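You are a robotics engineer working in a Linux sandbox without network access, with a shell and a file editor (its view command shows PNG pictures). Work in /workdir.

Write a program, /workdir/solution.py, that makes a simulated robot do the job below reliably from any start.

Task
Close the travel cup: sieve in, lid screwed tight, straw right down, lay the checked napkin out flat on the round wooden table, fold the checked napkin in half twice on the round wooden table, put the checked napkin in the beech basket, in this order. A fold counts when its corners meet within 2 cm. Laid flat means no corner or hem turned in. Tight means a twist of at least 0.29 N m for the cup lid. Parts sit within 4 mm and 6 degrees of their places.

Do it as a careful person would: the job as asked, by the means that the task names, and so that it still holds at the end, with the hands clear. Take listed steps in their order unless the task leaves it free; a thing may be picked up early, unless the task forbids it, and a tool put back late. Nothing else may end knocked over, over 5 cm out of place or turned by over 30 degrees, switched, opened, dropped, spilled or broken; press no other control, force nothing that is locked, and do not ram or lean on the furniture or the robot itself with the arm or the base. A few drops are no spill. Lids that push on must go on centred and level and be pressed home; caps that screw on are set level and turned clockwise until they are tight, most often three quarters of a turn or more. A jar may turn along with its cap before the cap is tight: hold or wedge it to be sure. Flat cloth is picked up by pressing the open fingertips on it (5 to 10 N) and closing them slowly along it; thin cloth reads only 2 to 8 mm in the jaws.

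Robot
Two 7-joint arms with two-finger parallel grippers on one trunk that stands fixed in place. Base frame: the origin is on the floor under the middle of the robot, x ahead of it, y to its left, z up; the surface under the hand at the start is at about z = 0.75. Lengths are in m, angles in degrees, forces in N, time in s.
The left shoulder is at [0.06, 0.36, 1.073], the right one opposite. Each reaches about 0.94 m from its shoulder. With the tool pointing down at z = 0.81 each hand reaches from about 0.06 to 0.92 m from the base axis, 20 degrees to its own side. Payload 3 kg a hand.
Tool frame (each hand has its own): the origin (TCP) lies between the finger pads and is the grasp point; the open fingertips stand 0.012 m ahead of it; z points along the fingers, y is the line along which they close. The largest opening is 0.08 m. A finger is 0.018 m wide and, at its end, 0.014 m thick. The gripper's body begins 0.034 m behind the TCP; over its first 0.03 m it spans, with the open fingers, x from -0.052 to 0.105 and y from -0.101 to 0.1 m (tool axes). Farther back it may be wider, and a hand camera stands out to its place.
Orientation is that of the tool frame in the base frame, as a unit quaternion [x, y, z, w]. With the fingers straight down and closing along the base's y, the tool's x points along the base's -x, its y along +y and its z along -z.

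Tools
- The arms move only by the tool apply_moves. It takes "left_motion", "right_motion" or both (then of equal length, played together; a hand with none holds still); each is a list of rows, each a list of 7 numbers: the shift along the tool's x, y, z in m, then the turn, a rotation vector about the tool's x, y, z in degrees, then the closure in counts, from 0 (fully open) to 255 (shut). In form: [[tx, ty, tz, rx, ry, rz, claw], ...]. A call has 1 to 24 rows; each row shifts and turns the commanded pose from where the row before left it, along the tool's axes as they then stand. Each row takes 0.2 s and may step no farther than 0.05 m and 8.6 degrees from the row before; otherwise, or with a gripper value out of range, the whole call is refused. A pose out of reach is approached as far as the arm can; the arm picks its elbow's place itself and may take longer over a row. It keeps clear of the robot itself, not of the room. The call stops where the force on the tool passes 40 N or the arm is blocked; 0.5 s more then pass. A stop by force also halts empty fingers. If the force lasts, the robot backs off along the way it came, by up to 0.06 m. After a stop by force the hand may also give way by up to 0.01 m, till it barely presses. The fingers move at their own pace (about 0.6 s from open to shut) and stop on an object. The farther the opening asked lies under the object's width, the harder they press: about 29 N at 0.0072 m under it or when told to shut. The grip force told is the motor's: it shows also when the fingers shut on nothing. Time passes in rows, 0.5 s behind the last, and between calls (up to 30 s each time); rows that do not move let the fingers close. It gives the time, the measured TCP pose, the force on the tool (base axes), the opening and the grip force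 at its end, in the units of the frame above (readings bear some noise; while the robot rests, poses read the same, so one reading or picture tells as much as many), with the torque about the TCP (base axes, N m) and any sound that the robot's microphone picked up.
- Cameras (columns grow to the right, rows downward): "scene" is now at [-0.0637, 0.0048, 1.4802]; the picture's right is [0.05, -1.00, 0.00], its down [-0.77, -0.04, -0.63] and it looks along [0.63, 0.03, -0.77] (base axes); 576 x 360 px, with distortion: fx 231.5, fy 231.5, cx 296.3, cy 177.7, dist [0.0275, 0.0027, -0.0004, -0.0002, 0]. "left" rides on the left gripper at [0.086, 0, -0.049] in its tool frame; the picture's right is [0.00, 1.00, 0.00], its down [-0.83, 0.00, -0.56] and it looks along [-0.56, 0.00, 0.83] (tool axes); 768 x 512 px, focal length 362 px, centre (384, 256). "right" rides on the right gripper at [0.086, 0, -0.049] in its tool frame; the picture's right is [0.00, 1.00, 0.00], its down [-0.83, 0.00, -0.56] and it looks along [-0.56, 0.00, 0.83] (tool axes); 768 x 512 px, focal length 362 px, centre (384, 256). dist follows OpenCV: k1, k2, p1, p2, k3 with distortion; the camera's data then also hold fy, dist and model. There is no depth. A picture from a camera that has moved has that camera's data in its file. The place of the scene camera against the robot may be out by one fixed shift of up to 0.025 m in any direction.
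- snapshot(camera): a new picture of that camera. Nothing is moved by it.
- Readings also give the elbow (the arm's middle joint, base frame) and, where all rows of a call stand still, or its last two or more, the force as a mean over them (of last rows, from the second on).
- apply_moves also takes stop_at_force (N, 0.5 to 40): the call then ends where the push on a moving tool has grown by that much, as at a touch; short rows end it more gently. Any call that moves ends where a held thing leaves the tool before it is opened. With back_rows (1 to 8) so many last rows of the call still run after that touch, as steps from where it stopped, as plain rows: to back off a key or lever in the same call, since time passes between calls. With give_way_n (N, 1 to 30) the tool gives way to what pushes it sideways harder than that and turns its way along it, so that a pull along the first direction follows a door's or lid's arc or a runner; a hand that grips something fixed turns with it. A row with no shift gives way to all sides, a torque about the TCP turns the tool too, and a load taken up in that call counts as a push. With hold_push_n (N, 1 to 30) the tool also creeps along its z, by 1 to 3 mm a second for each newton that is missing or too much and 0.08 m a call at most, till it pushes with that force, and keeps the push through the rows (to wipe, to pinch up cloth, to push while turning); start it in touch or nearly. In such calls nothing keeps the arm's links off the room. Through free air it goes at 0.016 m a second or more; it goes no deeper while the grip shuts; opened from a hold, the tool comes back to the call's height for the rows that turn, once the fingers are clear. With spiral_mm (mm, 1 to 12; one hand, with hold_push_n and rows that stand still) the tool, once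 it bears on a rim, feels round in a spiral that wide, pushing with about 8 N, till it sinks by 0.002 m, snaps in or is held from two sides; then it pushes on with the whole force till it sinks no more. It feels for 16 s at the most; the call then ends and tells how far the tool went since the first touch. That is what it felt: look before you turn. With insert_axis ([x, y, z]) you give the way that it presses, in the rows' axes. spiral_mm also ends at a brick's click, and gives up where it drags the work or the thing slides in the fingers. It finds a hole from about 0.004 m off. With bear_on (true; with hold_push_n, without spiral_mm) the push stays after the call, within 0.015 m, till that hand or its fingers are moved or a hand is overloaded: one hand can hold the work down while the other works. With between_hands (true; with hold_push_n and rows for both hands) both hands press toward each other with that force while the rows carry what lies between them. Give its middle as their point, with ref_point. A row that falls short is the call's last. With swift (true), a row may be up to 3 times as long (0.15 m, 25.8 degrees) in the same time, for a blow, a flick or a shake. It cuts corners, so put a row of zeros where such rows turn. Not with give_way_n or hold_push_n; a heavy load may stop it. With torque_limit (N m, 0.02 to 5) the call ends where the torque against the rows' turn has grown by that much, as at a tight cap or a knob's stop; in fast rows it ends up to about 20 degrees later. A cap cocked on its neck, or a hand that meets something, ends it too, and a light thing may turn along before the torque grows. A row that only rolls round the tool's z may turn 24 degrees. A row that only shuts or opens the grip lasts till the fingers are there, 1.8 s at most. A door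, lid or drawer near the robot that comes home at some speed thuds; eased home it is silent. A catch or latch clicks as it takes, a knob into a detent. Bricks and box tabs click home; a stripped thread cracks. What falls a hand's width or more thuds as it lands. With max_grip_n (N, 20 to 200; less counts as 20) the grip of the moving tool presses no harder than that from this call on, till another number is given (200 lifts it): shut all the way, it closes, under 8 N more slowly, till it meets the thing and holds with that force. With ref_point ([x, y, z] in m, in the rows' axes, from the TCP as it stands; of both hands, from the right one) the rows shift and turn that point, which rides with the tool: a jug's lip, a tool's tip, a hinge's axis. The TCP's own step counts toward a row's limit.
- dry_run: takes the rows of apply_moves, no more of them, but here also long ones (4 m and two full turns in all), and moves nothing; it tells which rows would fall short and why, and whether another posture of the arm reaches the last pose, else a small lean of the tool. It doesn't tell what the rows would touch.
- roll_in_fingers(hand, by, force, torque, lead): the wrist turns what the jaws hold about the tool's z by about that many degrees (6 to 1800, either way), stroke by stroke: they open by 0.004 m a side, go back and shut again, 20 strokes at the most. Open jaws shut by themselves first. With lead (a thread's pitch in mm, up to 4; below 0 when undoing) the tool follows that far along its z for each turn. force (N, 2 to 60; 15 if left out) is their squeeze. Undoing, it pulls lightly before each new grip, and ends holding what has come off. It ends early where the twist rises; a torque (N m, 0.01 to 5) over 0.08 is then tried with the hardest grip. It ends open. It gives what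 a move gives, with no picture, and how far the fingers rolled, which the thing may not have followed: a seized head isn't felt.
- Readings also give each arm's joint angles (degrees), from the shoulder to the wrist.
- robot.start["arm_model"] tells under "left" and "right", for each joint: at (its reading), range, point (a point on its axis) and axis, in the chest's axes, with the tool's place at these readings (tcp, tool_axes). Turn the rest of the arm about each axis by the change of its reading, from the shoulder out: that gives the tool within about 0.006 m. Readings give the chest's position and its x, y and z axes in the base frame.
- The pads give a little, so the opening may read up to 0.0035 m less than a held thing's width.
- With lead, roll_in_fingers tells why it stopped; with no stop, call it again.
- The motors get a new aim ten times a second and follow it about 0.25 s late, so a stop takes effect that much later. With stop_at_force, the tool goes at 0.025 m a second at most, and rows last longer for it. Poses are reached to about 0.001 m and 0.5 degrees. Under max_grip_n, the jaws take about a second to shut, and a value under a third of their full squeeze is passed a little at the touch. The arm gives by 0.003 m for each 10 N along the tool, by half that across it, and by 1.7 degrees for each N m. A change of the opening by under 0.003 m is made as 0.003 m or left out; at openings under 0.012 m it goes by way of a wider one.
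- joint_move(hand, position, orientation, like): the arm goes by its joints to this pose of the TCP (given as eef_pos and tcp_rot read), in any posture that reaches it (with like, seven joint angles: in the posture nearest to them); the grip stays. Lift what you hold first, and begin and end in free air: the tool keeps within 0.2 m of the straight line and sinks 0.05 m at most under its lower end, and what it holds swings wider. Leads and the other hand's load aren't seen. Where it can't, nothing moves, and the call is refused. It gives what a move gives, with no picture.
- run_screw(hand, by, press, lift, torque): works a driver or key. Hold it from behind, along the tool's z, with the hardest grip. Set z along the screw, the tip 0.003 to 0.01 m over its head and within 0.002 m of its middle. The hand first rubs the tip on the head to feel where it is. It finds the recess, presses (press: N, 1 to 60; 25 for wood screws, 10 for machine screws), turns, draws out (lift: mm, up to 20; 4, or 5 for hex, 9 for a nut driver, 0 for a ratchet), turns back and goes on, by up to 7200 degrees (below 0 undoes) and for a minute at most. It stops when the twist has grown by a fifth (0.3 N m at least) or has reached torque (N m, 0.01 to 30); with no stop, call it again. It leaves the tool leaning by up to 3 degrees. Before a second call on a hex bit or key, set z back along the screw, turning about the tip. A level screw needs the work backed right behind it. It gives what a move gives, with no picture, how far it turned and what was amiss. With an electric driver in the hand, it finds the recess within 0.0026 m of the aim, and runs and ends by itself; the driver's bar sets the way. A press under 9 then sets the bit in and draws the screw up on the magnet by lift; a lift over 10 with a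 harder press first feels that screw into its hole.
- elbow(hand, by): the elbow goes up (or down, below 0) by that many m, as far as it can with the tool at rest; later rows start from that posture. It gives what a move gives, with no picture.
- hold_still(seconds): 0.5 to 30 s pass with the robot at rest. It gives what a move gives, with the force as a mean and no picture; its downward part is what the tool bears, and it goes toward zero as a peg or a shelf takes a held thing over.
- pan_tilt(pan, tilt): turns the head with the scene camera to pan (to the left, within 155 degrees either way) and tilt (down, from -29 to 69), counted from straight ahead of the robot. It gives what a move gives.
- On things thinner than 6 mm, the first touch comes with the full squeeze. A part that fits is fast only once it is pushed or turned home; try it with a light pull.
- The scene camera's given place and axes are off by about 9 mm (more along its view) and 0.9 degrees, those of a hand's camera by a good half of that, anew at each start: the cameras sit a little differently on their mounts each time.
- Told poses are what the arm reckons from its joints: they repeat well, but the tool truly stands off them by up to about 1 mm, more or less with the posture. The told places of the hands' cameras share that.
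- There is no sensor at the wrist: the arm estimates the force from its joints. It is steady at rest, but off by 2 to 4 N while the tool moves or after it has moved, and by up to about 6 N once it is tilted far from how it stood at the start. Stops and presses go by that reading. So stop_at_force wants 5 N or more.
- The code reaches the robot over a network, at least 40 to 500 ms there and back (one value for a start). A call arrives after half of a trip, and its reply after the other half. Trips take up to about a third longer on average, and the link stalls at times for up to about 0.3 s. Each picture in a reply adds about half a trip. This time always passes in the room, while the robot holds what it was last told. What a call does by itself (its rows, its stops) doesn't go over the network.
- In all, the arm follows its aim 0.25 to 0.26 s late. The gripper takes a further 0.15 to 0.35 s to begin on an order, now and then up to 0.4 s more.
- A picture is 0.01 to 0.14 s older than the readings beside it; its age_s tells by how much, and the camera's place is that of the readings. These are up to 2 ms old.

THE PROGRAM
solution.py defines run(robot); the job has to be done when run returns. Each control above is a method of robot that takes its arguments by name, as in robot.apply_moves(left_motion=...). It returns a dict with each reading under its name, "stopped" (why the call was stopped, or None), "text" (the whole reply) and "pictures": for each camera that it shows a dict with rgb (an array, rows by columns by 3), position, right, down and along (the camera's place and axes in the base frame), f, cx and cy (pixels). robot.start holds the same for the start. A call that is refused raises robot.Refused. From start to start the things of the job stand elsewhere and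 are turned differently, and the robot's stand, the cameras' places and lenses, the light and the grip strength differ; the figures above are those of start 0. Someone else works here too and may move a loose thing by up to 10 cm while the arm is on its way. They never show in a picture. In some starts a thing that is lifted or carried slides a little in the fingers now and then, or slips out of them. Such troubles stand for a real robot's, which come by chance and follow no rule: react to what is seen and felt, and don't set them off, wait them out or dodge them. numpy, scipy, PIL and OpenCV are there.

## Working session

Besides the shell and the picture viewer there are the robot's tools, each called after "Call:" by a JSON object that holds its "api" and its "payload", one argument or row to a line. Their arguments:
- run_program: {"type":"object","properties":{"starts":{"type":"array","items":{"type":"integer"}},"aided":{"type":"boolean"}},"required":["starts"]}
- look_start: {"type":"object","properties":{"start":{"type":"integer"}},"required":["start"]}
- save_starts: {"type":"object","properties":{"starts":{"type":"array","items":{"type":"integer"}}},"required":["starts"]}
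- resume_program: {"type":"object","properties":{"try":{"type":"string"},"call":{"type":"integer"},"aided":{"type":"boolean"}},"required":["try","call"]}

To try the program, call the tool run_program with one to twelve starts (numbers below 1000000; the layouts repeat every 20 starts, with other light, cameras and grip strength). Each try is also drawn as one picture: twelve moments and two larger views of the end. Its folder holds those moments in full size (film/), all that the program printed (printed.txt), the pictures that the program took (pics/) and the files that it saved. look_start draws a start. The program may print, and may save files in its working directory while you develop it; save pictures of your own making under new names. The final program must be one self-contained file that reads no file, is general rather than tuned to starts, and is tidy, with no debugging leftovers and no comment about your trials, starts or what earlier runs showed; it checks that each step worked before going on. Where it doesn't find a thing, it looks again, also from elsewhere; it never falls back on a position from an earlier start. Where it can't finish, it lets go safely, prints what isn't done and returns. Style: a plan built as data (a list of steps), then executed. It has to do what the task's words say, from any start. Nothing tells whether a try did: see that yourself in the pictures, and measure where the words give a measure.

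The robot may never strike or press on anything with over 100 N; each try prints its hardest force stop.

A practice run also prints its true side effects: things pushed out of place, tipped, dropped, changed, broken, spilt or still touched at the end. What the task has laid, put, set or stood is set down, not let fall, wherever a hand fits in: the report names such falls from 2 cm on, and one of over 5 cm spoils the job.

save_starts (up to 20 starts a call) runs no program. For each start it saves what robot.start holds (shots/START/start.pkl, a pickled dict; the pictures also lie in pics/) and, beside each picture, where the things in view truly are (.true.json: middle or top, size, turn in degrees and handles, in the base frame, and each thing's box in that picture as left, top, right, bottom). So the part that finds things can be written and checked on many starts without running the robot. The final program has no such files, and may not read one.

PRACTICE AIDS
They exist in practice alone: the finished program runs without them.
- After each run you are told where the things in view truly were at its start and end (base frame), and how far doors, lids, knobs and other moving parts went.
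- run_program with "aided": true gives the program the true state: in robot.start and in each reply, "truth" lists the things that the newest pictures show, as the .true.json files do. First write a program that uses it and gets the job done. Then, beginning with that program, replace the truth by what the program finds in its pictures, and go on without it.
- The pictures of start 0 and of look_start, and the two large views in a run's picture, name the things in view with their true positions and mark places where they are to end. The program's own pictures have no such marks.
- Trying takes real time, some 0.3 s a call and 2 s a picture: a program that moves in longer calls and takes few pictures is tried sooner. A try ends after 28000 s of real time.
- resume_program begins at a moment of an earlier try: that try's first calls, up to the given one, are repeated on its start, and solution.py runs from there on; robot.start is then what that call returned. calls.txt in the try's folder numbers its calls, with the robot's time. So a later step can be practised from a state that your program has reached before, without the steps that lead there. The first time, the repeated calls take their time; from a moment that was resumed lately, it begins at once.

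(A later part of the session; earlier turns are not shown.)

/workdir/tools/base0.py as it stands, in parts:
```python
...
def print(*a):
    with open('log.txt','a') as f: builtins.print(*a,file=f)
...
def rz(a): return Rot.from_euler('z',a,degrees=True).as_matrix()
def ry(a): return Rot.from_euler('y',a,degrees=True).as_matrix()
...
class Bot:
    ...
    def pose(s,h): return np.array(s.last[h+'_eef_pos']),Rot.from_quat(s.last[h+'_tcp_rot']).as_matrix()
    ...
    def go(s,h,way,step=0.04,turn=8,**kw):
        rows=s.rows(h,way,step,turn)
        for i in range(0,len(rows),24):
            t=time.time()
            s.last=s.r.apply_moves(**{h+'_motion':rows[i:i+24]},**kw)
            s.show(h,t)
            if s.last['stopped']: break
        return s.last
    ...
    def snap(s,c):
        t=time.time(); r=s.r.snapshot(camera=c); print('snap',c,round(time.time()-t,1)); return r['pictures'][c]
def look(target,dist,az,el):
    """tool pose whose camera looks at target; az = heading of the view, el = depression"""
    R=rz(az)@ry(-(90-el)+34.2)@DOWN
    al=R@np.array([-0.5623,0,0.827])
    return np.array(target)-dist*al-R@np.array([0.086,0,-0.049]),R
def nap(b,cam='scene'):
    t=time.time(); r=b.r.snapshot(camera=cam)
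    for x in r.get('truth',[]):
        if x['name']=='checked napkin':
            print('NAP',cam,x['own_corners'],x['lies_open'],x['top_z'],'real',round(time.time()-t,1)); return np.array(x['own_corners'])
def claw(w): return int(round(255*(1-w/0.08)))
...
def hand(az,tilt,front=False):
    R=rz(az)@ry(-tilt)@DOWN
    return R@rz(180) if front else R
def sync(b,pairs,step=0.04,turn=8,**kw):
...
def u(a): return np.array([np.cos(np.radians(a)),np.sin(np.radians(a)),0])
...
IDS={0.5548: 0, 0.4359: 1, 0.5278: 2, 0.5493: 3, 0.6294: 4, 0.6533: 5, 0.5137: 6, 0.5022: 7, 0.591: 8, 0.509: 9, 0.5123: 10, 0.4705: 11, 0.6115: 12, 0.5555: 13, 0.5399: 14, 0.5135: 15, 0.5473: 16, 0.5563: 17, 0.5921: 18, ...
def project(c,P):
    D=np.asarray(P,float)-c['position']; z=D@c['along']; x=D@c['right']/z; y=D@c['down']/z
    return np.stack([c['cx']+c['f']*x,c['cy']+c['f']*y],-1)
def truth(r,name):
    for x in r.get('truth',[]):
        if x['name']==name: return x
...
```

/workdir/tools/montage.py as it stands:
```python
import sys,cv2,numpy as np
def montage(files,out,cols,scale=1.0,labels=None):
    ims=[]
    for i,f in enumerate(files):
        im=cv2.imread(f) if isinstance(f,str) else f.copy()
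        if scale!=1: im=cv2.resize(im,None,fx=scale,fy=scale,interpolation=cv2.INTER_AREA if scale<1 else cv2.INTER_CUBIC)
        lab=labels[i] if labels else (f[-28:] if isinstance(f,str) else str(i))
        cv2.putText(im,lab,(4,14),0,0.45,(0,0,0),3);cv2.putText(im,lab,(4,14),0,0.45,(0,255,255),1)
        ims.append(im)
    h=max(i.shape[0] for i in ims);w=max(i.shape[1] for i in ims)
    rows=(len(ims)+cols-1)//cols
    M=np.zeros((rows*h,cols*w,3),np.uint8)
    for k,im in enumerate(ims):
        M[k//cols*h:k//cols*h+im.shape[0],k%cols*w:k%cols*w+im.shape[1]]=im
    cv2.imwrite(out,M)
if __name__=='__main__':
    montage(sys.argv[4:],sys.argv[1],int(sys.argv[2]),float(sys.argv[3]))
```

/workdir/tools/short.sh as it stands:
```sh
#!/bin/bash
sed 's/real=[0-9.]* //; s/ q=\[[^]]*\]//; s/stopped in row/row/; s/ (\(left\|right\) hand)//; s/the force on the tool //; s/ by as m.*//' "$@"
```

View /workdir/tmp/a.png

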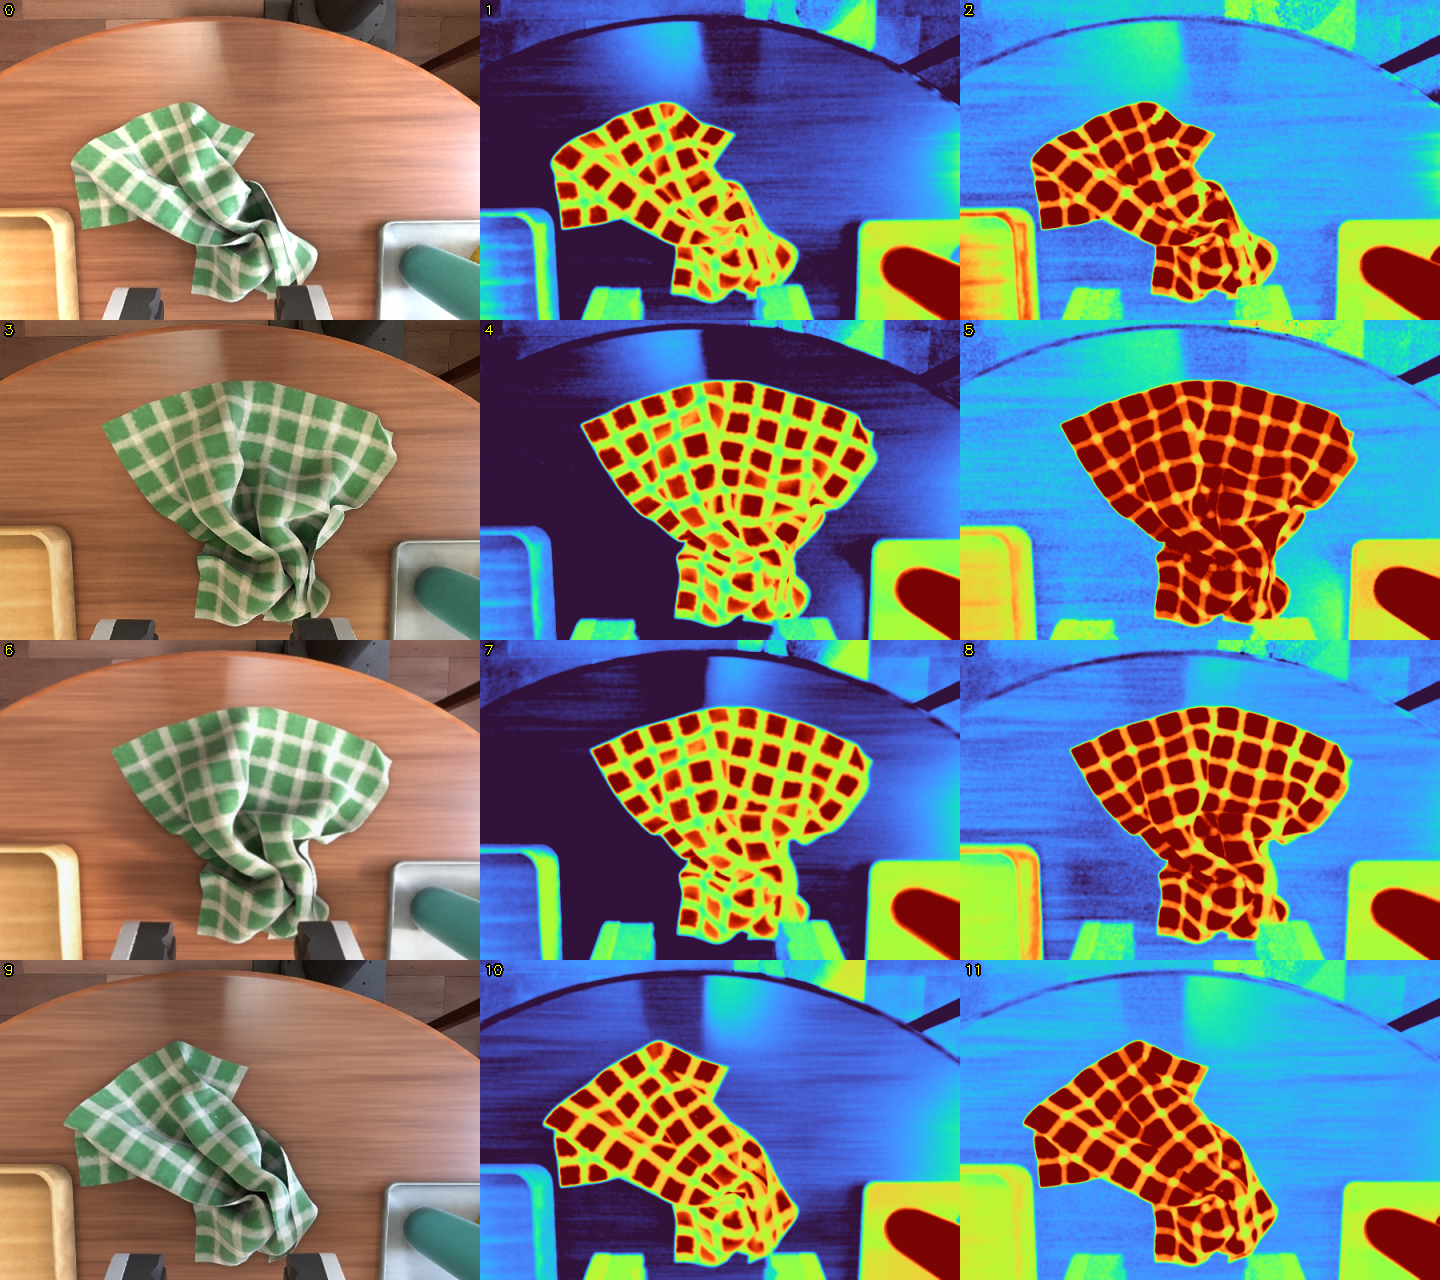

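```bash
cd /workdir; cat >> tools/base0.py <<'E'
from scipy import ndimage as ndi
def cloth(c,O,res=0.001):
    x0,y0=O[0]+0.3,O[1]-0.7
    X,Y=np.meshgrid(x0+res*np.arange(550),y0+res*np.arange(650),indexing='ij')
    P=np.stack([X,Y,np.full_like(X,0.751)],-1); uv=project(c,P).astype(np.float32)-0.5
    uv[((P-c['position'])@c['along'])<0.01]=-9
    im=cv2.remap(cv2.GaussianBlur(c['rgb'].astype(np.float32),(0,0),0.8),uv[...,0],uv[...,1],cv2.INTER_LINEAR)+2
    R,G,B=im.transpose(2,0,1); t=(2*G-R-B)/(R+G+B)
    green=cv2.morphologyEx(((G>1.15*R)&(G>1.2*B)).astype(np.uint8),cv2.MORPH_OPEN,np.ones((3,3)))
    dist=cv2.distanceTransform(1-green,cv2.DIST_L2,5)
    ring=(dist>18)&(dist<40)&(R>5)
    m=(t>np.median(t[ring])+0.06)&(dist<16)
    lab,n=ndi.label(ndi.binary_fill_holes(m)); k=1+np.argmax(ndi.sum(green,lab,range(1,n+1)))
    ct=max(cv2.findContours((lab==k).astype(np.uint8),cv2.RETR_EXTERNAL,cv2.CHAIN_APPROX_NONE)[0],key=len)[:,0,::-1]*res+[x0,y0]
    s=np.r_[0,np.cumsum(np.linalg.norm(np.diff(ndi.gaussian_filter1d(ct,1.5,axis=0,mode='wrap'),axis=0),axis=1))]; ss=np.arange(0,s[-1],0.001)
    return np.stack([np.interp(ss,s,ct[:,i]) for i in (0,1)],1)
def corners(ct):
    a=np.roll(ct,15,0)-ct; b=np.roll(ct,-15,0)-ct
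    sg=np.sign(np.sum(ct[:,0]*np.roll(ct[:,1],-1)-ct[:,1]*np.roll(ct[:,0],-1)))
    ang=np.degrees(np.arctan2(sg*(b[:,0]*a[:,1]-b[:,1]*a[:,0]),(a*b).sum(1)))%360
    out=[]
    for i in np.nonzero((ang==ndi.minimum_filter1d(ang,31,mode='wrap'))&(ang<145))[0]:
        L=[]
        for sgn in(-1,1):
            p=ct[(i+sgn*np.arange(4,30))%len(ct)]; m=p.mean(0); U,S,Vt=np.linalg.svd(p-m,full_matrices=False)
            L.append((m,Vt[0]*np.sign(Vt[0]@(m-ct[i])),S[1]/np.sqrt(len(p))))
        k=np.linalg.lstsq(np.stack([L[0][1],-L[1][1]],1),L[1][0]-L[0][0],rcond=None)[0]; tip=L[0][0]+k[0]*L[0][1]
        d=L[0][1]+L[1][1]
        out.append(dict(tip=tip,az=np.degrees(np.arctan2(d[1],d[0])),angle=np.degrees(np.arccos(L[0][1]@L[1][1])),gap=np.linalg.norm(ct-tip,axis=1).min(),res=max(L[0][2],L[1][2])))
    return out
def survey(b,O,h='right'):
    r=b.r.snapshot(camera=h); x=truth(r,'checked napkin'); c=r['pictures'][h]
    T=np.array(x['own_corners']); print('NAP',np.round((T-O)*1000).astype(int).tolist(),x['lies_open'],x['top_z'])
    cs=corners(cloth(c,O)); out=[min(cs,key=lambda k:np.linalg.norm(k['tip']-p[:2])) for p in T]
    print('seen',[(np.round((k['tip']-p[:2])*1000).astype(int).tolist(),round(k['az']),round(k['angle']),round(k['gap']*1000,1)) for k,p in zip(out,T)])
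    return T,[k['az'] for k in out],x['lies_open']
E
cat tools/base0.py > solution.py; cat >> solution.py <<'E'
# variant: (closing: 0 along diagonal / 1 across held hem, l, opening, mode, release)
V={0:(0,0.023,0.03,'push',0),2:(0,0.023,0.03,'pos',1),3:(0,0.026,0.03,'pos',2),6:(0,0.026,0.03,'one',1),8:(0,0.02,0.026,'pos',0),14:(0,0.026,0.04,'one',2),
   16:(1,0.02,0.03,'pos',0),4:(1,0.02,0.03,'push',1),11:(1,0.026,0.034,'pos',2),9:(1,0.026,0.034,'one',1),12:(1,0.016,0.024,'pos',2),13:(1,0.02,0.03,'one',0)}
def run(robot):
    b=Bot(robot)
    s=IDS[robot.start['left_eef_pos'][0]]; kind,l,w,mode,rel=V[s]
    O=np.array(truth(robot.start,'round wooden table')['top'])-[0.833,-0.381,0.75]
    say=lambda *a: builtins.print(*a,end='; ')
    def at(*p): return O+np.array(p)
    def up(h,dz): return b.pose(h)[0]+[0,0,dz]
    def grab(h,c,a,sg,watch=False):
        az=a+sg*45*kind     # closing direction, pointing into the cloth
        R=hand(az-sg*90,0) if h=='right' and sg<0 or h=='left' else hand(az+90,0)
        if h=='left': R=hand(az-90,0)
        for k in range(3):
            p=c+(l+0.003*k-w/2)*u(az)-sg*kind*0.011*u(az+90); p[2]=0.762
            b.go(h,[(p+[0,0,0.06],R,claw(w)),(p+[0,0,0.007],R)])
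            b.go(h,[(p-[0,0,0.008],R)],step=0.004,stop_at_force=5)
            if mode=='push': b.go(h,[(None,None,None,2),(None,None,255,5)],hold_push_n=7)
            elif mode=='one': b.go(h,[(None,None,None,2),(None,None,255,1),(None,None,255,2)],hold_push_n=7)
            elif watch:
                q=up(h,-0.002)
                for cw in (w*0.6,w*0.3): b.go(h,[(q,None,None,1),(q,None,claw(cw),1)]); b.snap(h)
                b.go(h,[(q,None,None,1),(q,None,255,1)])
            else: b.go(h,[(up(h,-0.002),None,None,2),(None,None,255,3),(None,None,255,2)])
            b.claw[h]=255
            b.go(h,[(up(h,0.015),None)])
            wd=b.last[h+'_width']; say(h[0],wd,b.last[h+'_grasp_force'])
            if wd>0.0005: return
            b.go(h,[(up(h,0.02),None,claw(w))])
            t=truth(robot.snapshot(camera=h),'checked napkin')
            if t: T=np.array(t['own_corners']); c=T[np.argmin(np.linalg.norm(T-c,axis=1))]
        raise StopIteration
    def release(dirs):
        # dirs: inward direction of each hand's corner
        hs=list(dirs); P={h:b.pose(h)[0] for h in hs}
        steps=[[(0,0.769,0.0),(0,0.769,0.03),(0,0.769,0.03),(0,0.80,0.03)],
               [(0,0.782,0.0),(0,0.782,0.03),(0,0.782,0.03),(0,0.81,0.03)],
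               [(0,0.769,0.0),(0,0.769,0.03),(0,0.769,0.03),(-0.035,0.766,0.03),(-0.035,0.80,0.03)]][rel]
        for h in hs:
            b.go(h,[(np.r_[(P[h]+d*u(dirs[h]))[:2],z],None,claw(o)) for d,z,o in steps],step=0.012)
    try:
        sync(b,[((at(0.42,0.05,1.0),hand(-45,0)),(at(0.46,-0.35,0.95),hand(0,0)))])
        grab('right',at(0.457,-0.339,0.75),-75,1,True)
        b.snap('right')
        b.go('right',[(at(0.45,-0.33,0.80),None),(at(0.44,-0.25,0.80),rz(20)@b.pose('right')[1]),(at(0.44,-0.22,0.785),None)],step=0.02)
        release({'right':-55+45*kind})
        view=look(at(0.52,-0.37,0.75),0.33,0,85); view=(view[0]+[0.03,0,0.02],view[1])
        b.go('right',[(at(0.44,-0.3,0.98),None,0),view])
        c,a,_=survey(b,O)
        b.go('right',[(at(0.48,-0.55,0.92),hand(30,0))])
        b.go('left',[(at(0.42,-0.2,0.98),None)])
        grab('left',c[3],a[3],1); grab('right',c[2],a[2],-1)
        def L(t,az=-45,dy=0): return rz(az)@ry(-t)@rz(-az)@hand(-135+45*kind+dy,0)
        def Rr(dy=0): return hand(135-45*kind-dy,0)
        g=0.165-(0.011 if kind else 0.7*l)-0.003
        def pair(x,z,t,dy=0,dg=0): return ((at(x,-0.365+g+dg,z),L(t,dy=dy)),(at(x,-0.365-g-dg,z),Rr(dy)))
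        sync(b,[pair(0.44,0.85,0,dg=-0.015),pair(0.46,1.15,0)],step=0.03)
        say('held',b.last['left_width'],b.last['right_width'])
        sync(b,[pair(0.73,1.11,45)],step=0.03)
        sync(b,[pair(0.71,1.05,45),pair(0.46,0.81,0),pair(0.41,0.785,0)],step=0.025)
        release({'left':-45+45*kind,'right':45-45*kind})
        def clear(): sync(b,[((up('left',0.1),None,0),(up('right',0.1),None,0)),((at(0.35,0.05,1.0),None),view)])
        clear()
        c,a,op=survey(b,O); say('open',op)
        if op<0.9: return
        b.go('right',[(at(0.42,-0.55,0.92),hand(60,0))])
        b.go('left',[(at(0.42,-0.2,0.98),None)])
        grab('left',c[3],-45,1); grab('right',c[2],45,-1)
        sync(b,[pair(0.38,0.85,0),pair(0.385,0.915,0)],step=0.025)
        sync(b,[pair(0.23,0.80,0)],step=0.025)
        nap(b,'scene')
        sync(b,[pair(0.39,0.90,0),pair(0.47,0.87,0),pair(0.53,0.80,5),pair(0.535,0.785,10)],step=0.025)
        nap(b,'left'); nap(b,'right')
        release({'left':135+45*kind,'right':-135-45*kind})
        clear()
        c,a,op=survey(b,O); say('fold',np.round(c[3]-c[0],3),np.round(c[2]-c[1],3))
    except StopIteration: pass
E
```

```text
(no output)
```

Call:
{"api": "run_program", "payload": {
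  "starts": [0,2,3,6,8,14,16,4,11,9,12,13],
  "aided": true
}}

```text
start 0: the program ran to its end; ended at 55 s after 34 calls; force stops 0; side effects: picnic napkin is still touched; picture: runs/006_start0/film.png
truly, at the start (base frame, m): travel cup middle [0.611, -0.141, 0.814], turned -90.0 degrees; pip sieve middle [0.708, -0.143, 0.773], turned -90.0 degrees; drinking straw middle [0.711, -0.056, 0.849], turned -90.0 degrees; cup lid middle [0.611, -0.054, 0.774], turned -90.0 degrees; checked napkin middle [0.548, -0.379, 0.767], its own corners [[0.65, -0.32, 0.752], [0.642, -0.41, 0.751], [0.563, -0.534, 0.751], [0.457, -0.339, 0.752]], 32% lying open; round wooden table top [0.833, -0.381, 0.75], turned -90.0 degrees; beech basket inside top [0.651, -0.656, 0.755], turned -90.0 degrees; cup tray middle [0.656, -0.101, 0.772], turned -90.0 degrees
truly, at the end (base frame, m): travel cup middle [0.611, -0.141, 0.814], turned -90.0 degrees; pip sieve middle [0.708, -0.143, 0.773], turned -90.0 degrees; drinking straw middle [0.711, -0.056, 0.849], turned -90.0 degrees; cup lid middle [0.611, -0.054, 0.774], turned -90.0 degrees; checked napkin middle [0.532, -0.34, 0.763], its own corners [[0.647, -0.333, 0.751], [0.649, -0.407, 0.751], [0.438, -0.519, 0.751], [0.44, -0.211, 0.777]], 46% lying open; beech basket middle [0.651, -0.656, 0.77], turned -90.0 degrees; cup tray middle [0.656, -0.101, 0.772], turned -90.0 degrees
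r 0.0016 29.1; l 0.0018 28.7; r 0.0 21.8; r 0.0 22.4; r 0.0 21.9;

start 2: the program ran to its end; ended at 67 s after 38 calls; force stops 0; side effects: picnic napkin is still touched; picture: runs/006_start2/film.png
truly, at the start (base frame, m): travel cup middle [0.611, -0.141, 0.814], turned -90.0 degrees; pip sieve middle [0.708, -0.143, 0.773], turned -90.0 degrees; drinking straw middle [0.711, -0.056, 0.849], turned -90.0 degrees; cup lid middle [0.611, -0.054, 0.774], turned -90.0 degrees; checked napkin middle [0.548, -0.379, 0.767], its own corners [[0.65, -0.32, 0.752], [0.642, -0.41, 0.751], [0.563, -0.534, 0.751], [0.457, -0.339, 0.752]], 32% lying open; round wooden table top [0.833, -0.381, 0.75], turned -90.0 degrees; beech basket inside top [0.651, -0.656, 0.755], turned -90.0 degrees; cup tray middle [0.656, -0.101, 0.772], turned -90.0 degrees
truly, at the end (base frame, m): travel cup middle [0.611, -0.141, 0.814], turned -90.0 degrees; pip sieve middle [0.708, -0.143, 0.773], turned -90.0 degrees; drinking straw middle [0.711, -0.056, 0.849], turned -90.0 degrees; cup lid middle [0.611, -0.054, 0.774], turned -90.0 degrees; checked napkin middle [0.533, -0.343, 0.764], its own corners [[0.648, -0.331, 0.751], [0.66, -0.403, 0.751], [0.439, -0.524, 0.751], [0.43, -0.223, 0.778]], 46% lying open; round wooden table top [0.833, -0.381, 0.75], turned -90.0 degrees; beech basket middle [0.651, -0.656, 0.77], turned -90.0 degrees; cup tray middle [0.656, -0.101, 0.772], turned -90.0 degrees
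r 0.0015 18.5; l 0.0019 5.4; r 0.0 24.9; r 0.0 21.1; r 0.0 21.0;

start 3: the program ran to its end; ended at 92 s after 38 calls; force stops 0; side effects: picnic napkin is still touched; picture: runs/006_start3/film.png
truly, at the start (base frame, m): travel cup middle [0.611, -0.141, 0.814], turned -90.0 degrees; pip sieve middle [0.708, -0.143, 0.773], turned -90.0 degrees; drinking straw middle [0.711, -0.056, 0.849], turned -90.0 degrees; cup lid middle [0.611, -0.054, 0.774], turned -90.0 degrees; checked napkin middle [0.548, -0.379, 0.767], its own corners [[0.65, -0.32, 0.752], [0.642, -0.41, 0.751], [0.563, -0.534, 0.751], [0.457, -0.339, 0.752]], 32% lying open; round wooden table top [0.833, -0.381, 0.75], turned -90.0 degrees; beech basket inside top [0.651, -0.656, 0.755], turned -90.0 degrees; cup tray middle [0.656, -0.101, 0.772], turned -90.0 degrees
truly, at the end (base frame, m): travel cup middle [0.611, -0.141, 0.814], turned -90.0 degrees; pip sieve middle [0.708, -0.143, 0.773], turned -90.0 degrees; drinking straw middle [0.711, -0.056, 0.849], turned -90.0 degrees; cup lid middle [0.611, -0.054, 0.774], turned -90.0 degrees; checked napkin middle [0.533, -0.344, 0.764], its own corners [[0.648, -0.331, 0.751], [0.655, -0.406, 0.751], [0.446, -0.523, 0.751], [0.439, -0.221, 0.781]], 44% lying open; round wooden table top [0.833, -0.381, 0.75], turned -90.0 degrees; beech basket middle [0.651, -0.656, 0.77], turned -90.0 degrees; cup tray middle [0.656, -0.101, 0.772], turned -90.0 degrees
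r 0.0015 17.2; l 0.0021 5.8; r 0.0 0.0; r 0.0 0.2; r 0.0 0.0;

start 6: the program ran to its end; ended at 59 s after 34 calls; force stops 0; side effects: picnic napkin is still touched; picture: runs/006_start6/film.png
truly, at the start (base frame, m): travel cup middle [0.611, -0.141, 0.814], turned -90.0 degrees; pip sieve middle [0.708, -0.143, 0.773], turned -90.0 degrees; drinking straw middle [0.711, -0.056, 0.849], turned -90.0 degrees; cup lid middle [0.611, -0.054, 0.774], turned -90.0 degrees; checked napkin middle [0.548, -0.379, 0.767], its own corners [[0.65, -0.32, 0.752], [0.642, -0.41, 0.751], [0.563, -0.534, 0.751], [0.457, -0.339, 0.752]], 32% lying open; round wooden table top [0.833, -0.381, 0.75], turned -90.0 degrees; beech basket inside top [0.651, -0.656, 0.755], turned -90.0 degrees; cup tray middle [0.656, -0.101, 0.772], turned -90.0 degrees
truly, at the end (base frame, m): travel cup middle [0.611, -0.141, 0.814], turned -90.0 degrees; pip sieve middle [0.708, -0.143, 0.773], turned -90.0 degrees; drinking straw middle [0.711, -0.056, 0.849], turned -90.0 degrees; cup lid middle [0.611, -0.054, 0.774], turned -90.0 degrees; checked napkin middle [0.525, -0.338, 0.764], its own corners [[0.648, -0.328, 0.751], [0.658, -0.405, 0.751], [0.417, -0.508, 0.751], [0.435, -0.233, 0.799]], 49% lying open; cup tray middle [0.656, -0.101, 0.772], turned -90.0 degrees; beech basket middle [0.651, -0.656, 0.77], turned -90.0 degrees
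r 0.0017 21.9; l 0.0018 21.7; r 0.0 15.5; r 0.0 16.9; r 0.0 17.5;

start 8: the program ran to its end; ended at 82 s after 38 calls; force stops 0; side effects: picnic napkin is still touched; picture: runs/006_start8/film.png
truly, at the start (base frame, m): travel cup middle [0.611, -0.141, 0.814], turned -90.0 degrees; pip sieve middle [0.708, -0.143, 0.773], turned -90.0 degrees; drinking straw middle [0.711, -0.056, 0.849], turned -90.0 degrees; cup lid middle [0.611, -0.054, 0.774], turned -90.0 degrees; checked napkin middle [0.548, -0.379, 0.767], its own corners [[0.65, -0.32, 0.752], [0.642, -0.41, 0.751], [0.563, -0.534, 0.751], [0.457, -0.339, 0.752]], 32% lying open; round wooden table top [0.833, -0.381, 0.75], turned -90.0 degrees; beech basket inside top [0.651, -0.656, 0.755], turned -90.0 degrees; cup tray middle [0.656, -0.101, 0.772], turned -90.0 degrees
truly, at the end (base frame, m): travel cup middle [0.611, -0.141, 0.814], turned -90.0 degrees; pip sieve middle [0.708, -0.143, 0.773], turned -90.0 degrees; drinking straw middle [0.711, -0.056, 0.849], turned -90.0 degrees; cup lid middle [0.611, -0.054, 0.774], turned -90.0 degrees; checked napkin middle [0.534, -0.346, 0.764], its own corners [[0.648, -0.331, 0.751], [0.653, -0.407, 0.751], [0.451, -0.525, 0.751], [0.434, -0.226, 0.778]], 44% lying open; beech basket middle [0.651, -0.656, 0.77], turned -90.0 degrees; cup tray middle [0.656, -0.101, 0.772], turned -90.0 degrees
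r 0.0016 14.5; l 0.0018 17.0; r 0.0 1.9; r 0.0 8.4; r 0.0 6.7;

start 14: the program ran to its end; ended at 132 s after 59 calls; force stops 0; side effects: none; picture: runs/006_start14/film.png
truly, at the start (base frame, m): travel cup middle [0.611, -0.141, 0.814], turned -90.0 degrees; pip sieve middle [0.708, -0.143, 0.773], turned -90.0 degrees; drinking straw middle [0.711, -0.056, 0.849], turned -90.0 degrees; cup lid middle [0.611, -0.054, 0.774], turned -90.0 degrees; checked napkin middle [0.548, -0.379, 0.767], its own corners [[0.65, -0.32, 0.752], [0.642, -0.41, 0.751], [0.563, -0.534, 0.751], [0.457, -0.339, 0.752]], 32% lying open; round wooden table top [0.833, -0.381, 0.75], turned -90.0 degrees; beech basket inside top [0.651, -0.656, 0.755], turned -90.0 degrees; cup tray middle [0.656, -0.101, 0.772], turned -90.0 degrees
truly, at the end (base frame, m): travel cup middle [0.636, -0.131, 0.814], turned -80.0 degrees; pip sieve middle [0.708, -0.143, 0.773], turned -90.0 degrees; drinking straw middle [0.711, -0.056, 0.849], turned -90.0 degrees; cup lid middle [0.611, -0.054, 0.774], turned -90.0 degrees; checked napkin middle [0.495, -0.374, 0.753], its own corners [[0.604, -0.228, 0.751], [0.563, -0.541, 0.752], [0.575, -0.505, 0.76], [0.522, -0.217, 0.761]], 49% lying open; beech basket inside top [0.651, -0.656, 0.755], turned -90.0 degrees; cup tray middle [0.656, -0.101, 0.772], turned -90.0 degrees; beech basket middle [0.651, -0.656, 0.77], turned -90.0 degrees
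r 0.0015 28.3; l 0.0018 27.9; r 0.0 21.7; r 0.0 22.0; r 0.002 27.9; held 0.0018 0.002; open 0.97; l 0.0013 27.8; r 0.0018 28.4; fold [-0.082  0.011  0.01 ] [0.012 0.036 0.008];

start 16: the program ran to its end; ended at 151 s after 77 calls; force stops 0; side effects: none; picture: runs/006_start16/film.png
truly, at the start (base frame, m): travel cup middle [0.611, -0.141, 0.814], turned -90.0 degrees; pip sieve middle [0.708, -0.143, 0.773], turned -90.0 degrees; drinking straw middle [0.711, -0.056, 0.849], turned -90.0 degrees; cup lid middle [0.611, -0.054, 0.774], turned -90.0 degrees; checked napkin middle [0.548, -0.379, 0.767], its own corners [[0.65, -0.32, 0.752], [0.642, -0.41, 0.751], [0.563, -0.534, 0.751], [0.457, -0.339, 0.752]], 32% lying open; round wooden table top [0.833, -0.381, 0.75], turned -90.0 degrees; beech basket inside top [0.651, -0.656, 0.755], turned -90.0 degrees; cup tray middle [0.656, -0.101, 0.772], turned -90.0 degrees
truly, at the end (base frame, m): travel cup middle [0.611, -0.141, 0.814], turned -90.0 degrees; cup lid middle [0.611, -0.054, 0.774], turned -90.0 degrees; checked napkin middle [0.411, -0.369, 0.752], its own corners [[0.54, -0.199, 0.751], [0.534, -0.529, 0.751], [0.357, -0.534, 0.754], [0.379, -0.224, 0.752]], 63% lying open; beech basket middle [0.651, -0.656, 0.77], turned -90.0 degrees; cup tray middle [0.656, -0.101, 0.772], turned -90.0 degrees
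r 0.0 1.6; r 0.0 0.0; r 0.0018 10.6; l 0.0019 4.2; r 0.0 0.0; r 0.009 27.9; held 0.0019 0.0086; open 0.97; l 0.0018 30.0; r 0.0022 15.9; fold [-0.161 -0.025  0.001] [-0.177 -0.005  0.003];

start 4: the program ran to its end; ended at 151 s after 71 calls; force stops 0; side effects: none; picture: runs/006_start4/film.png
truly, at the start (base frame, m): travel cup middle [0.611, -0.091, 0.814], turned -90.0 degrees; pip sieve middle [0.708, -0.093, 0.773], turned -90.0 degrees; drinking straw middle [0.711, -0.006, 0.849], turned -90.0 degrees; cup lid middle [0.611, -0.004, 0.774], turned -90.0 degrees; checked napkin middle [0.548, -0.329, 0.767], its own corners [[0.65, -0.27, 0.752], [0.642, -0.36, 0.751], [0.563, -0.484, 0.751], [0.457, -0.289, 0.752]], 32% lying open; round wooden table top [0.833, -0.331, 0.75], turned -90.0 degrees; beech basket inside top [0.651, -0.606, 0.755], turned -90.0 degrees
truly, at the end (base frame, m): travel cup middle [0.611, -0.091, 0.814], turned -90.0 degrees; pip sieve middle [0.708, -0.093, 0.773], turned -90.0 degrees; drinking straw middle [0.711, -0.006, 0.849], turned -90.0 degrees; cup lid middle [0.611, -0.004, 0.774], turned -90.0 degrees; checked napkin middle [0.494, -0.308, 0.752], its own corners [[0.587, -0.142, 0.751], [0.579, -0.468, 0.751], [0.516, -0.477, 0.757], [0.51, -0.151, 0.77]], 51% lying open; beech basket inside top [0.651, -0.606, 0.755], turned -90.0 degrees; cup tray middle [0.656, -0.051, 0.772], turned -90.0 degrees; beech basket middle [0.651, -0.606, 0.77], turned -90.0 degrees
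r 0.0 17.8; r 0.0 17.9; r 0.0014 23.0; l 0.0018 23.1; r 0.0 18.2; r 0.0 17.8; r 0.0018 22.8; held 0.0018 0.0018; open 0.97; l 0.0018 23.0; r 0.0018 23.2; fold [-0.077 -0.009  0.019] [-0.063 -0.009  0.006];

start 11: the program ran to its end; ended at 118 s after 57 calls; force stops 1, the hardest at 40 N; side effects: picnic basket tipped; picnic basket on the floor; picnic basket was pushed out of place; picnic basket was dropped, not set down; picture: runs/006_start11/film.png
truly, at the start (base frame, m): travel cup middle [0.611, -0.091, 0.814], turned -90.0 degrees; pip sieve middle [0.708, -0.093, 0.773], turned -90.0 degrees; drinking straw middle [0.711, -0.006, 0.849], turned -90.0 degrees; cup lid middle [0.611, -0.004, 0.774], turned -90.0 degrees; checked napkin middle [0.548, -0.329, 0.767], its own corners [[0.65, -0.27, 0.752], [0.642, -0.36, 0.751], [0.563, -0.484, 0.751], [0.457, -0.289, 0.752]], 32% lying open; round wooden table top [0.833, -0.331, 0.75], turned -90.0 degrees; beech basket inside top [0.651, -0.606, 0.755], turned -90.0 degrees; cup tray middle [0.656, -0.051, 0.772], turned -90.0 degrees
truly, at the end (base frame, m): travel cup middle [0.611, -0.091, 0.814], turned -90.0 degrees; pip sieve middle [0.708, -0.093, 0.773], turned -90.0 degrees; drinking straw middle [0.711, -0.006, 0.849], turned -90.0 degrees; cup lid middle [0.611, -0.004, 0.774], turned -90.0 degrees; checked napkin middle [0.531, -0.319, 0.764], its own corners [[0.645, -0.27, 0.769], [0.644, -0.357, 0.751], [0.561, -0.472, 0.751], [0.403, -0.267, 0.753]], 40% lying open; round wooden table top [0.833, -0.331, 0.75], turned -90.0 degrees; cup tray middle [0.656, -0.051, 0.772], turned -90.0 degrees
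r 0.0004 0.1; r 0.0 33.7; r 0.0006 0.1; l 0.0006 0.0; r 0.0 34.1; r 0.0049 44.2; held 0.0006 0.0049; open 0.4;

start 9: the program ran to its end; ended at 88 s after 45 calls; force stops 0; side effects: none; picture: runs/006_start9/film.png
truly, at the start (base frame, m): travel cup middle [0.661, -0.091, 0.814], turned -90.0 degrees; pip sieve middle [0.758, -0.093, 0.773], turned -90.0 degrees; drinking straw middle [0.761, -0.006, 0.849], turned -90.0 degrees; cup lid middle [0.661, -0.004, 0.774], turned -90.0 degrees; checked napkin middle [0.598, -0.329, 0.767], its own corners [[0.7, -0.27, 0.752], [0.692, -0.36, 0.751], [0.613, -0.484, 0.751], [0.507, -0.289, 0.752]], 32% lying open; round wooden table top [0.883, -0.331, 0.75], turned -90.0 degrees; beech basket inside top [0.701, -0.606, 0.755], turned -90.0 degrees
truly, at the end (base frame, m): travel cup middle [0.661, -0.091, 0.814], turned -90.0 degrees; pip sieve middle [0.758, -0.093, 0.773], turned -90.0 degrees; drinking straw middle [0.761, -0.006, 0.849], turned -90.0 degrees; cup lid middle [0.661, -0.004, 0.774], turned -90.0 degrees; checked napkin middle [0.556, -0.281, 0.756], its own corners [[0.677, -0.142, 0.751], [0.724, -0.389, 0.751], [0.452, -0.475, 0.751], [0.461, -0.218, 0.755]], 62% lying open; round wooden table top [0.883, -0.331, 0.75], turned -90.0 degrees; beech basket inside top [0.701, -0.606, 0.755], turned -90.0 degrees; cup tray middle [0.706, -0.051, 0.772], turned -90.0 degrees; beech basket middle [0.701, -0.606, 0.77], turned -90.0 degrees
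r 0.0 26.0; r 0.0 29.0; r 0.0015 37.6; l 0.0019 36.4; r 0.0 28.9; r 0.0015 36.7; held 0.0019 0.0015; open 0.62;

start 12: the program ran to its end; ended at 50 s after 31 calls; force stops 0; side effects: none; picture: runs/006_start12/film.png
truly, at the start (base frame, m): travel cup middle [0.661, -0.091, 0.814], turned -90.0 degrees; pip sieve middle [0.758, -0.093, 0.773], turned -90.0 degrees; drinking straw middle [0.761, -0.006, 0.849], turned -90.0 degrees; cup lid middle [0.661, -0.004, 0.774], turned -90.0 degrees; checked napkin middle [0.598, -0.329, 0.767], its own corners [[0.7, -0.27, 0.752], [0.692, -0.36, 0.751], [0.613, -0.484, 0.751], [0.507, -0.289, 0.752]], 32% lying open; round wooden table top [0.883, -0.331, 0.75], turned -90.0 degrees; beech basket inside top [0.701, -0.606, 0.755], turned -90.0 degrees; cup tray middle [0.706, -0.051, 0.772], turned -90.0 degrees
truly, at the end (base frame, m): travel cup middle [0.661, -0.091, 0.814], turned -90.0 degrees; pip sieve middle [0.758, -0.093, 0.773], turned -90.0 degrees; drinking straw middle [0.761, -0.006, 0.849], turned -90.0 degrees; cup lid middle [0.661, -0.004, 0.774], turned -90.0 degrees; checked napkin middle [0.595, -0.327, 0.767], its own corners [[0.7, -0.27, 0.751], [0.692, -0.36, 0.751], [0.613, -0.484, 0.751], [0.485, -0.284, 0.753]], 33% lying open; round wooden table top [0.883, -0.331, 0.75], turned -90.0 degrees; beech basket inside top [0.701, -0.606, 0.755], turned -90.0 degrees; cup tray middle [0.706, -0.051, 0.772], turned -90.0 degrees; beech basket middle [0.701, -0.606, 0.77], turned -90.0 degrees
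r 0.0 9.2; r 0.0 9.1; r 0.0 9.5;

start 13: the program ran to its end; ended at 112 s after 65 calls; force stops 0; side effects: none; picture: runs/006_start13/film.png
truly, at the start (base frame, m): travel cup middle [0.661, -0.091, 0.814], turned -90.0 degrees; pip sieve middle [0.758, -0.093, 0.773], turned -90.0 degrees; drinking straw middle [0.761, -0.006, 0.849], turned -90.0 degrees; cup lid middle [0.661, -0.004, 0.774], turned -90.0 degrees; checked napkin middle [0.598, -0.329, 0.767], its own corners [[0.7, -0.27, 0.752], [0.692, -0.36, 0.751], [0.613, -0.484, 0.751], [0.507, -0.289, 0.752]], 32% lying open; round wooden table top [0.883, -0.331, 0.75], turned -90.0 degrees; beech basket inside top [0.701, -0.606, 0.755], turned -90.0 degrees; cup tray middle [0.706, -0.051, 0.772], turned -90.0 degrees
truly, at the end (base frame, m): travel cup middle [0.661, -0.091, 0.814], turned -90.0 degrees; pip sieve middle [0.758, -0.093, 0.773], turned -90.0 degrees; drinking straw middle [0.761, -0.006, 0.849], turned -90.0 degrees; cup lid middle [0.661, -0.004, 0.774], turned -90.0 degrees; checked napkin middle [0.52, -0.317, 0.752], its own corners [[0.583, -0.156, 0.751], [0.57, -0.481, 0.751], [0.621, -0.476, 0.759], [0.609, -0.159, 0.757]], 54% lying open; beech basket inside top [0.701, -0.606, 0.755], turned -90.0 degrees; beech basket middle [0.701, -0.606, 0.77], turned -90.0 degrees; cup tray middle [0.706, -0.051, 0.772], turned -90.0 degrees
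r 0.0 29.3; r 0.0 29.3; r 0.002 38.8; l 0.0016 38.2; r 0.0 30.3; r 0.0066 38.6; held 0.0016 0.0016; open 0.91; l 0.0016 38.2; r 0.002 38.2; fold [ 0.026 -0.003  0.006] [0.051 0.005 0.008];
```

```bash
cd /workdir; python3 -c "
import sys; sys.path.insert(0,'tools')
from vis import *
ims=[];L=[]
for s,n in [(2,3),(8,3),(16,9),(12,9),(11,6)]:
    fs=sorted(glob.glob(f'runs/006_start{s}/pics/*.png'))[3:]
    for f in fs[:n]:
        ims.append(cv2.imread(f)[292:512,234:534]); L.append(f[9:].replace('pics/',''))
montage(ims,'tmp/a.png',6,0.9,L)
"; tools/short.sh runs/006_start11/log.txt | grep -v snap | tail -22 | cut -c1-130; tools/short.sh runs/006_start6/log.txt | grep -v snap | tail -16 | cut -c1-130
```

```text
t=76.7 left p=[0.4202, -0.2864, 0.7765] F=[-0.6, 1.5, -0.2] w=0.0006 g=0.0 
t=81.8 right p=[0.5519, -0.4756, 0.8023] F=[2.1, -0.7, 0.8] w=0.0356 g=0.2 row 22: passed its limit at 4
t=82.5 right p=[0.5515, -0.4756, 0.8023] F=[1.9, -0.9, 1.5] w=0.0357 g=0.1 row 1: changed
t=85.3 right p=[0.5523, -0.4752, 0.8022] F=[2.8, -0.6, 5.6] w=0.0 g=34.4 
t=86.1 right p=[0.551, -0.4755, 0.8146] F=[0.6, -1.2, 0.8] w=0.0 g=34.1 
t=87.5 right p=[0.5518, -0.4756, 0.8347] F=[0.4, 0.0, 1.4] w=0.034 g=0.0 
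t=89.0 right p=[0.5487, -0.4723, 0.77] F=[0.3, -0.7, 1.7] w=0.034 g=0.1 
t=90.2 right p=[0.5487, -0.4725, 0.7674] F=[-0.8, -1.2, 1.4] w=0.034 g=0.1 row 3: changed
t=93.0 right p=[0.5492, -0.4711, 0.7675] F=[-0.2, 0.0, 7.5] w=0.0049 g=43.4 
t=94.2 right p=[0.5489, -0.4713, 0.7798] F=[-0.3, -0.4, -1.4] w=0.0049 g=44.2 
t=99.4 left p=[0.4596, -0.1635, 1.1509] F=[-0.2, 0.5, -2.3] w=0.0006 g=0.0 
t=99.4 right p=[0.4555, -0.4646, 1.1494] F=[0.7, -1.4, -2.2] w=0.0049 g=44.3 
t=102.8 left p=[0.7291, -0.1642, 1.1089] F=[0.5, 0.7, -0.6] w=0.0006 g=0.1 
t=102.8 right p=[0.7292, -0.4662, 1.1073] F=[0.6, 1.0, -3.2] w=0.0049 g=43.6 
t=108.2 left p=[0.4112, -0.1654, 0.7847] F=[-1.3, -0.6, -0.2] w=0.0006 g=0.1 
t=108.2 right p=[0.4084, -0.4657, 0.7866] F=[-1.6, -1.0, -2.2] w=0.0049 g=44.6 
t=111.3 left p=[0.3762, -0.1648, 0.8004] F=[0.3, 0.5, -2.2] w=0.0305 g=0.0 
t=114.3 right p=[0.373, -0.4662, 0.7992] F=[1.3, -0.1, -0.4] w=0.03 g=0.3 
t=118.0 left p=[0.3517, 0.1011, 0.9996] F=[-0.1, 0.1, -1.4] w=0.0799 g=0.0 
t=118.0 right p=[0.5727, -0.3195, 1.0128] F=[-1.0, -0.5, 0.7] w=0.0799 g=0.0 
NAP [[645, -320, 769], [644, -407, 751], [561, -522, 751], [403, -317, 753]] 0.4 0.805
seen [([0, 15], -169, 141, np.float64(0.6)), ([1, -2], 129, 92, np.float64(1.1)), ([2, -3], 144, 80, np.float64(1.7)), ([-2, 1], -
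t=29.1 left p=[0.4376, -0.2315, 0.7757] F=[-0.1, -0.7, 2.8] w=0.0018 g=21.7 
t=33.8 right p=[0.4547, -0.5079, 0.7699] F=[0.8, -2.0, -1.2] w=0.0303 g=0.0 
t=35.1 right p=[0.4547, -0.5078, 0.7636] F=[1.3, -0.9, -1.5] w=0.0304 g=0.1 row 3: changed
t=37.2 right p=[0.4552, -0.5081, 0.7634] F=[2.2, 0.8, 7.0] w=0.0 g=15.8 
t=38.1 right p=[0.4546, -0.5074, 0.7754] F=[0.8, -2.0, -2.4] w=0.0 g=15.5 
t=39.4 right p=[0.4547, -0.5076, 0.7956] F=[-0.9, -1.8, -2.5] w=0.03 g=0.2 
t=41.1 right p=[0.4239, -0.4972, 0.7688] F=[0.8, -1.7, 0.8] w=0.03 g=0.0 
t=42.5 right p=[0.4253, -0.4977, 0.7634] F=[-0.2, -2.7, 1.0] w=0.03 g=0.0 row 4: changed
t=44.5 right p=[0.4262, -0.4972, 0.7634] F=[-0.7, 0.6, 12.8] w=0.0 g=16.8 
t=45.4 right p=[0.4246, -0.4968, 0.7754] F=[0.8, -0.7, -1.3] w=0.0 g=16.9 
t=46.8 right p=[0.4248, -0.4972, 0.796] F=[-0.3, -0.4, -2.1] w=0.03 g=0.2 
t=48.3 right p=[0.42, -0.4935, 0.7696] F=[-0.4, -3.1, 0.7] w=0.03 g=0.1 
t=49.6 right p=[0.4202, -0.4932, 0.7637] F=[1.6, -1.8, 1.0] w=0.03 g=0.4 row 3: changed
t=56.1 right p=[0.4203, -0.493, 0.7636] F=[0.6, -0.5, 7.5] w=0.0019 g=0.2 
t=57.4 right p=[0.4199, -0.4927, 0.7757] F=[-0.2, -2.0, -2.0] w=0.0 g=17.5 
t=58.8 right p=[0.4199, -0.4932, 0.7962] F=[-0.2, -2.2, -1.5] w=0.03 g=0.1 
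```

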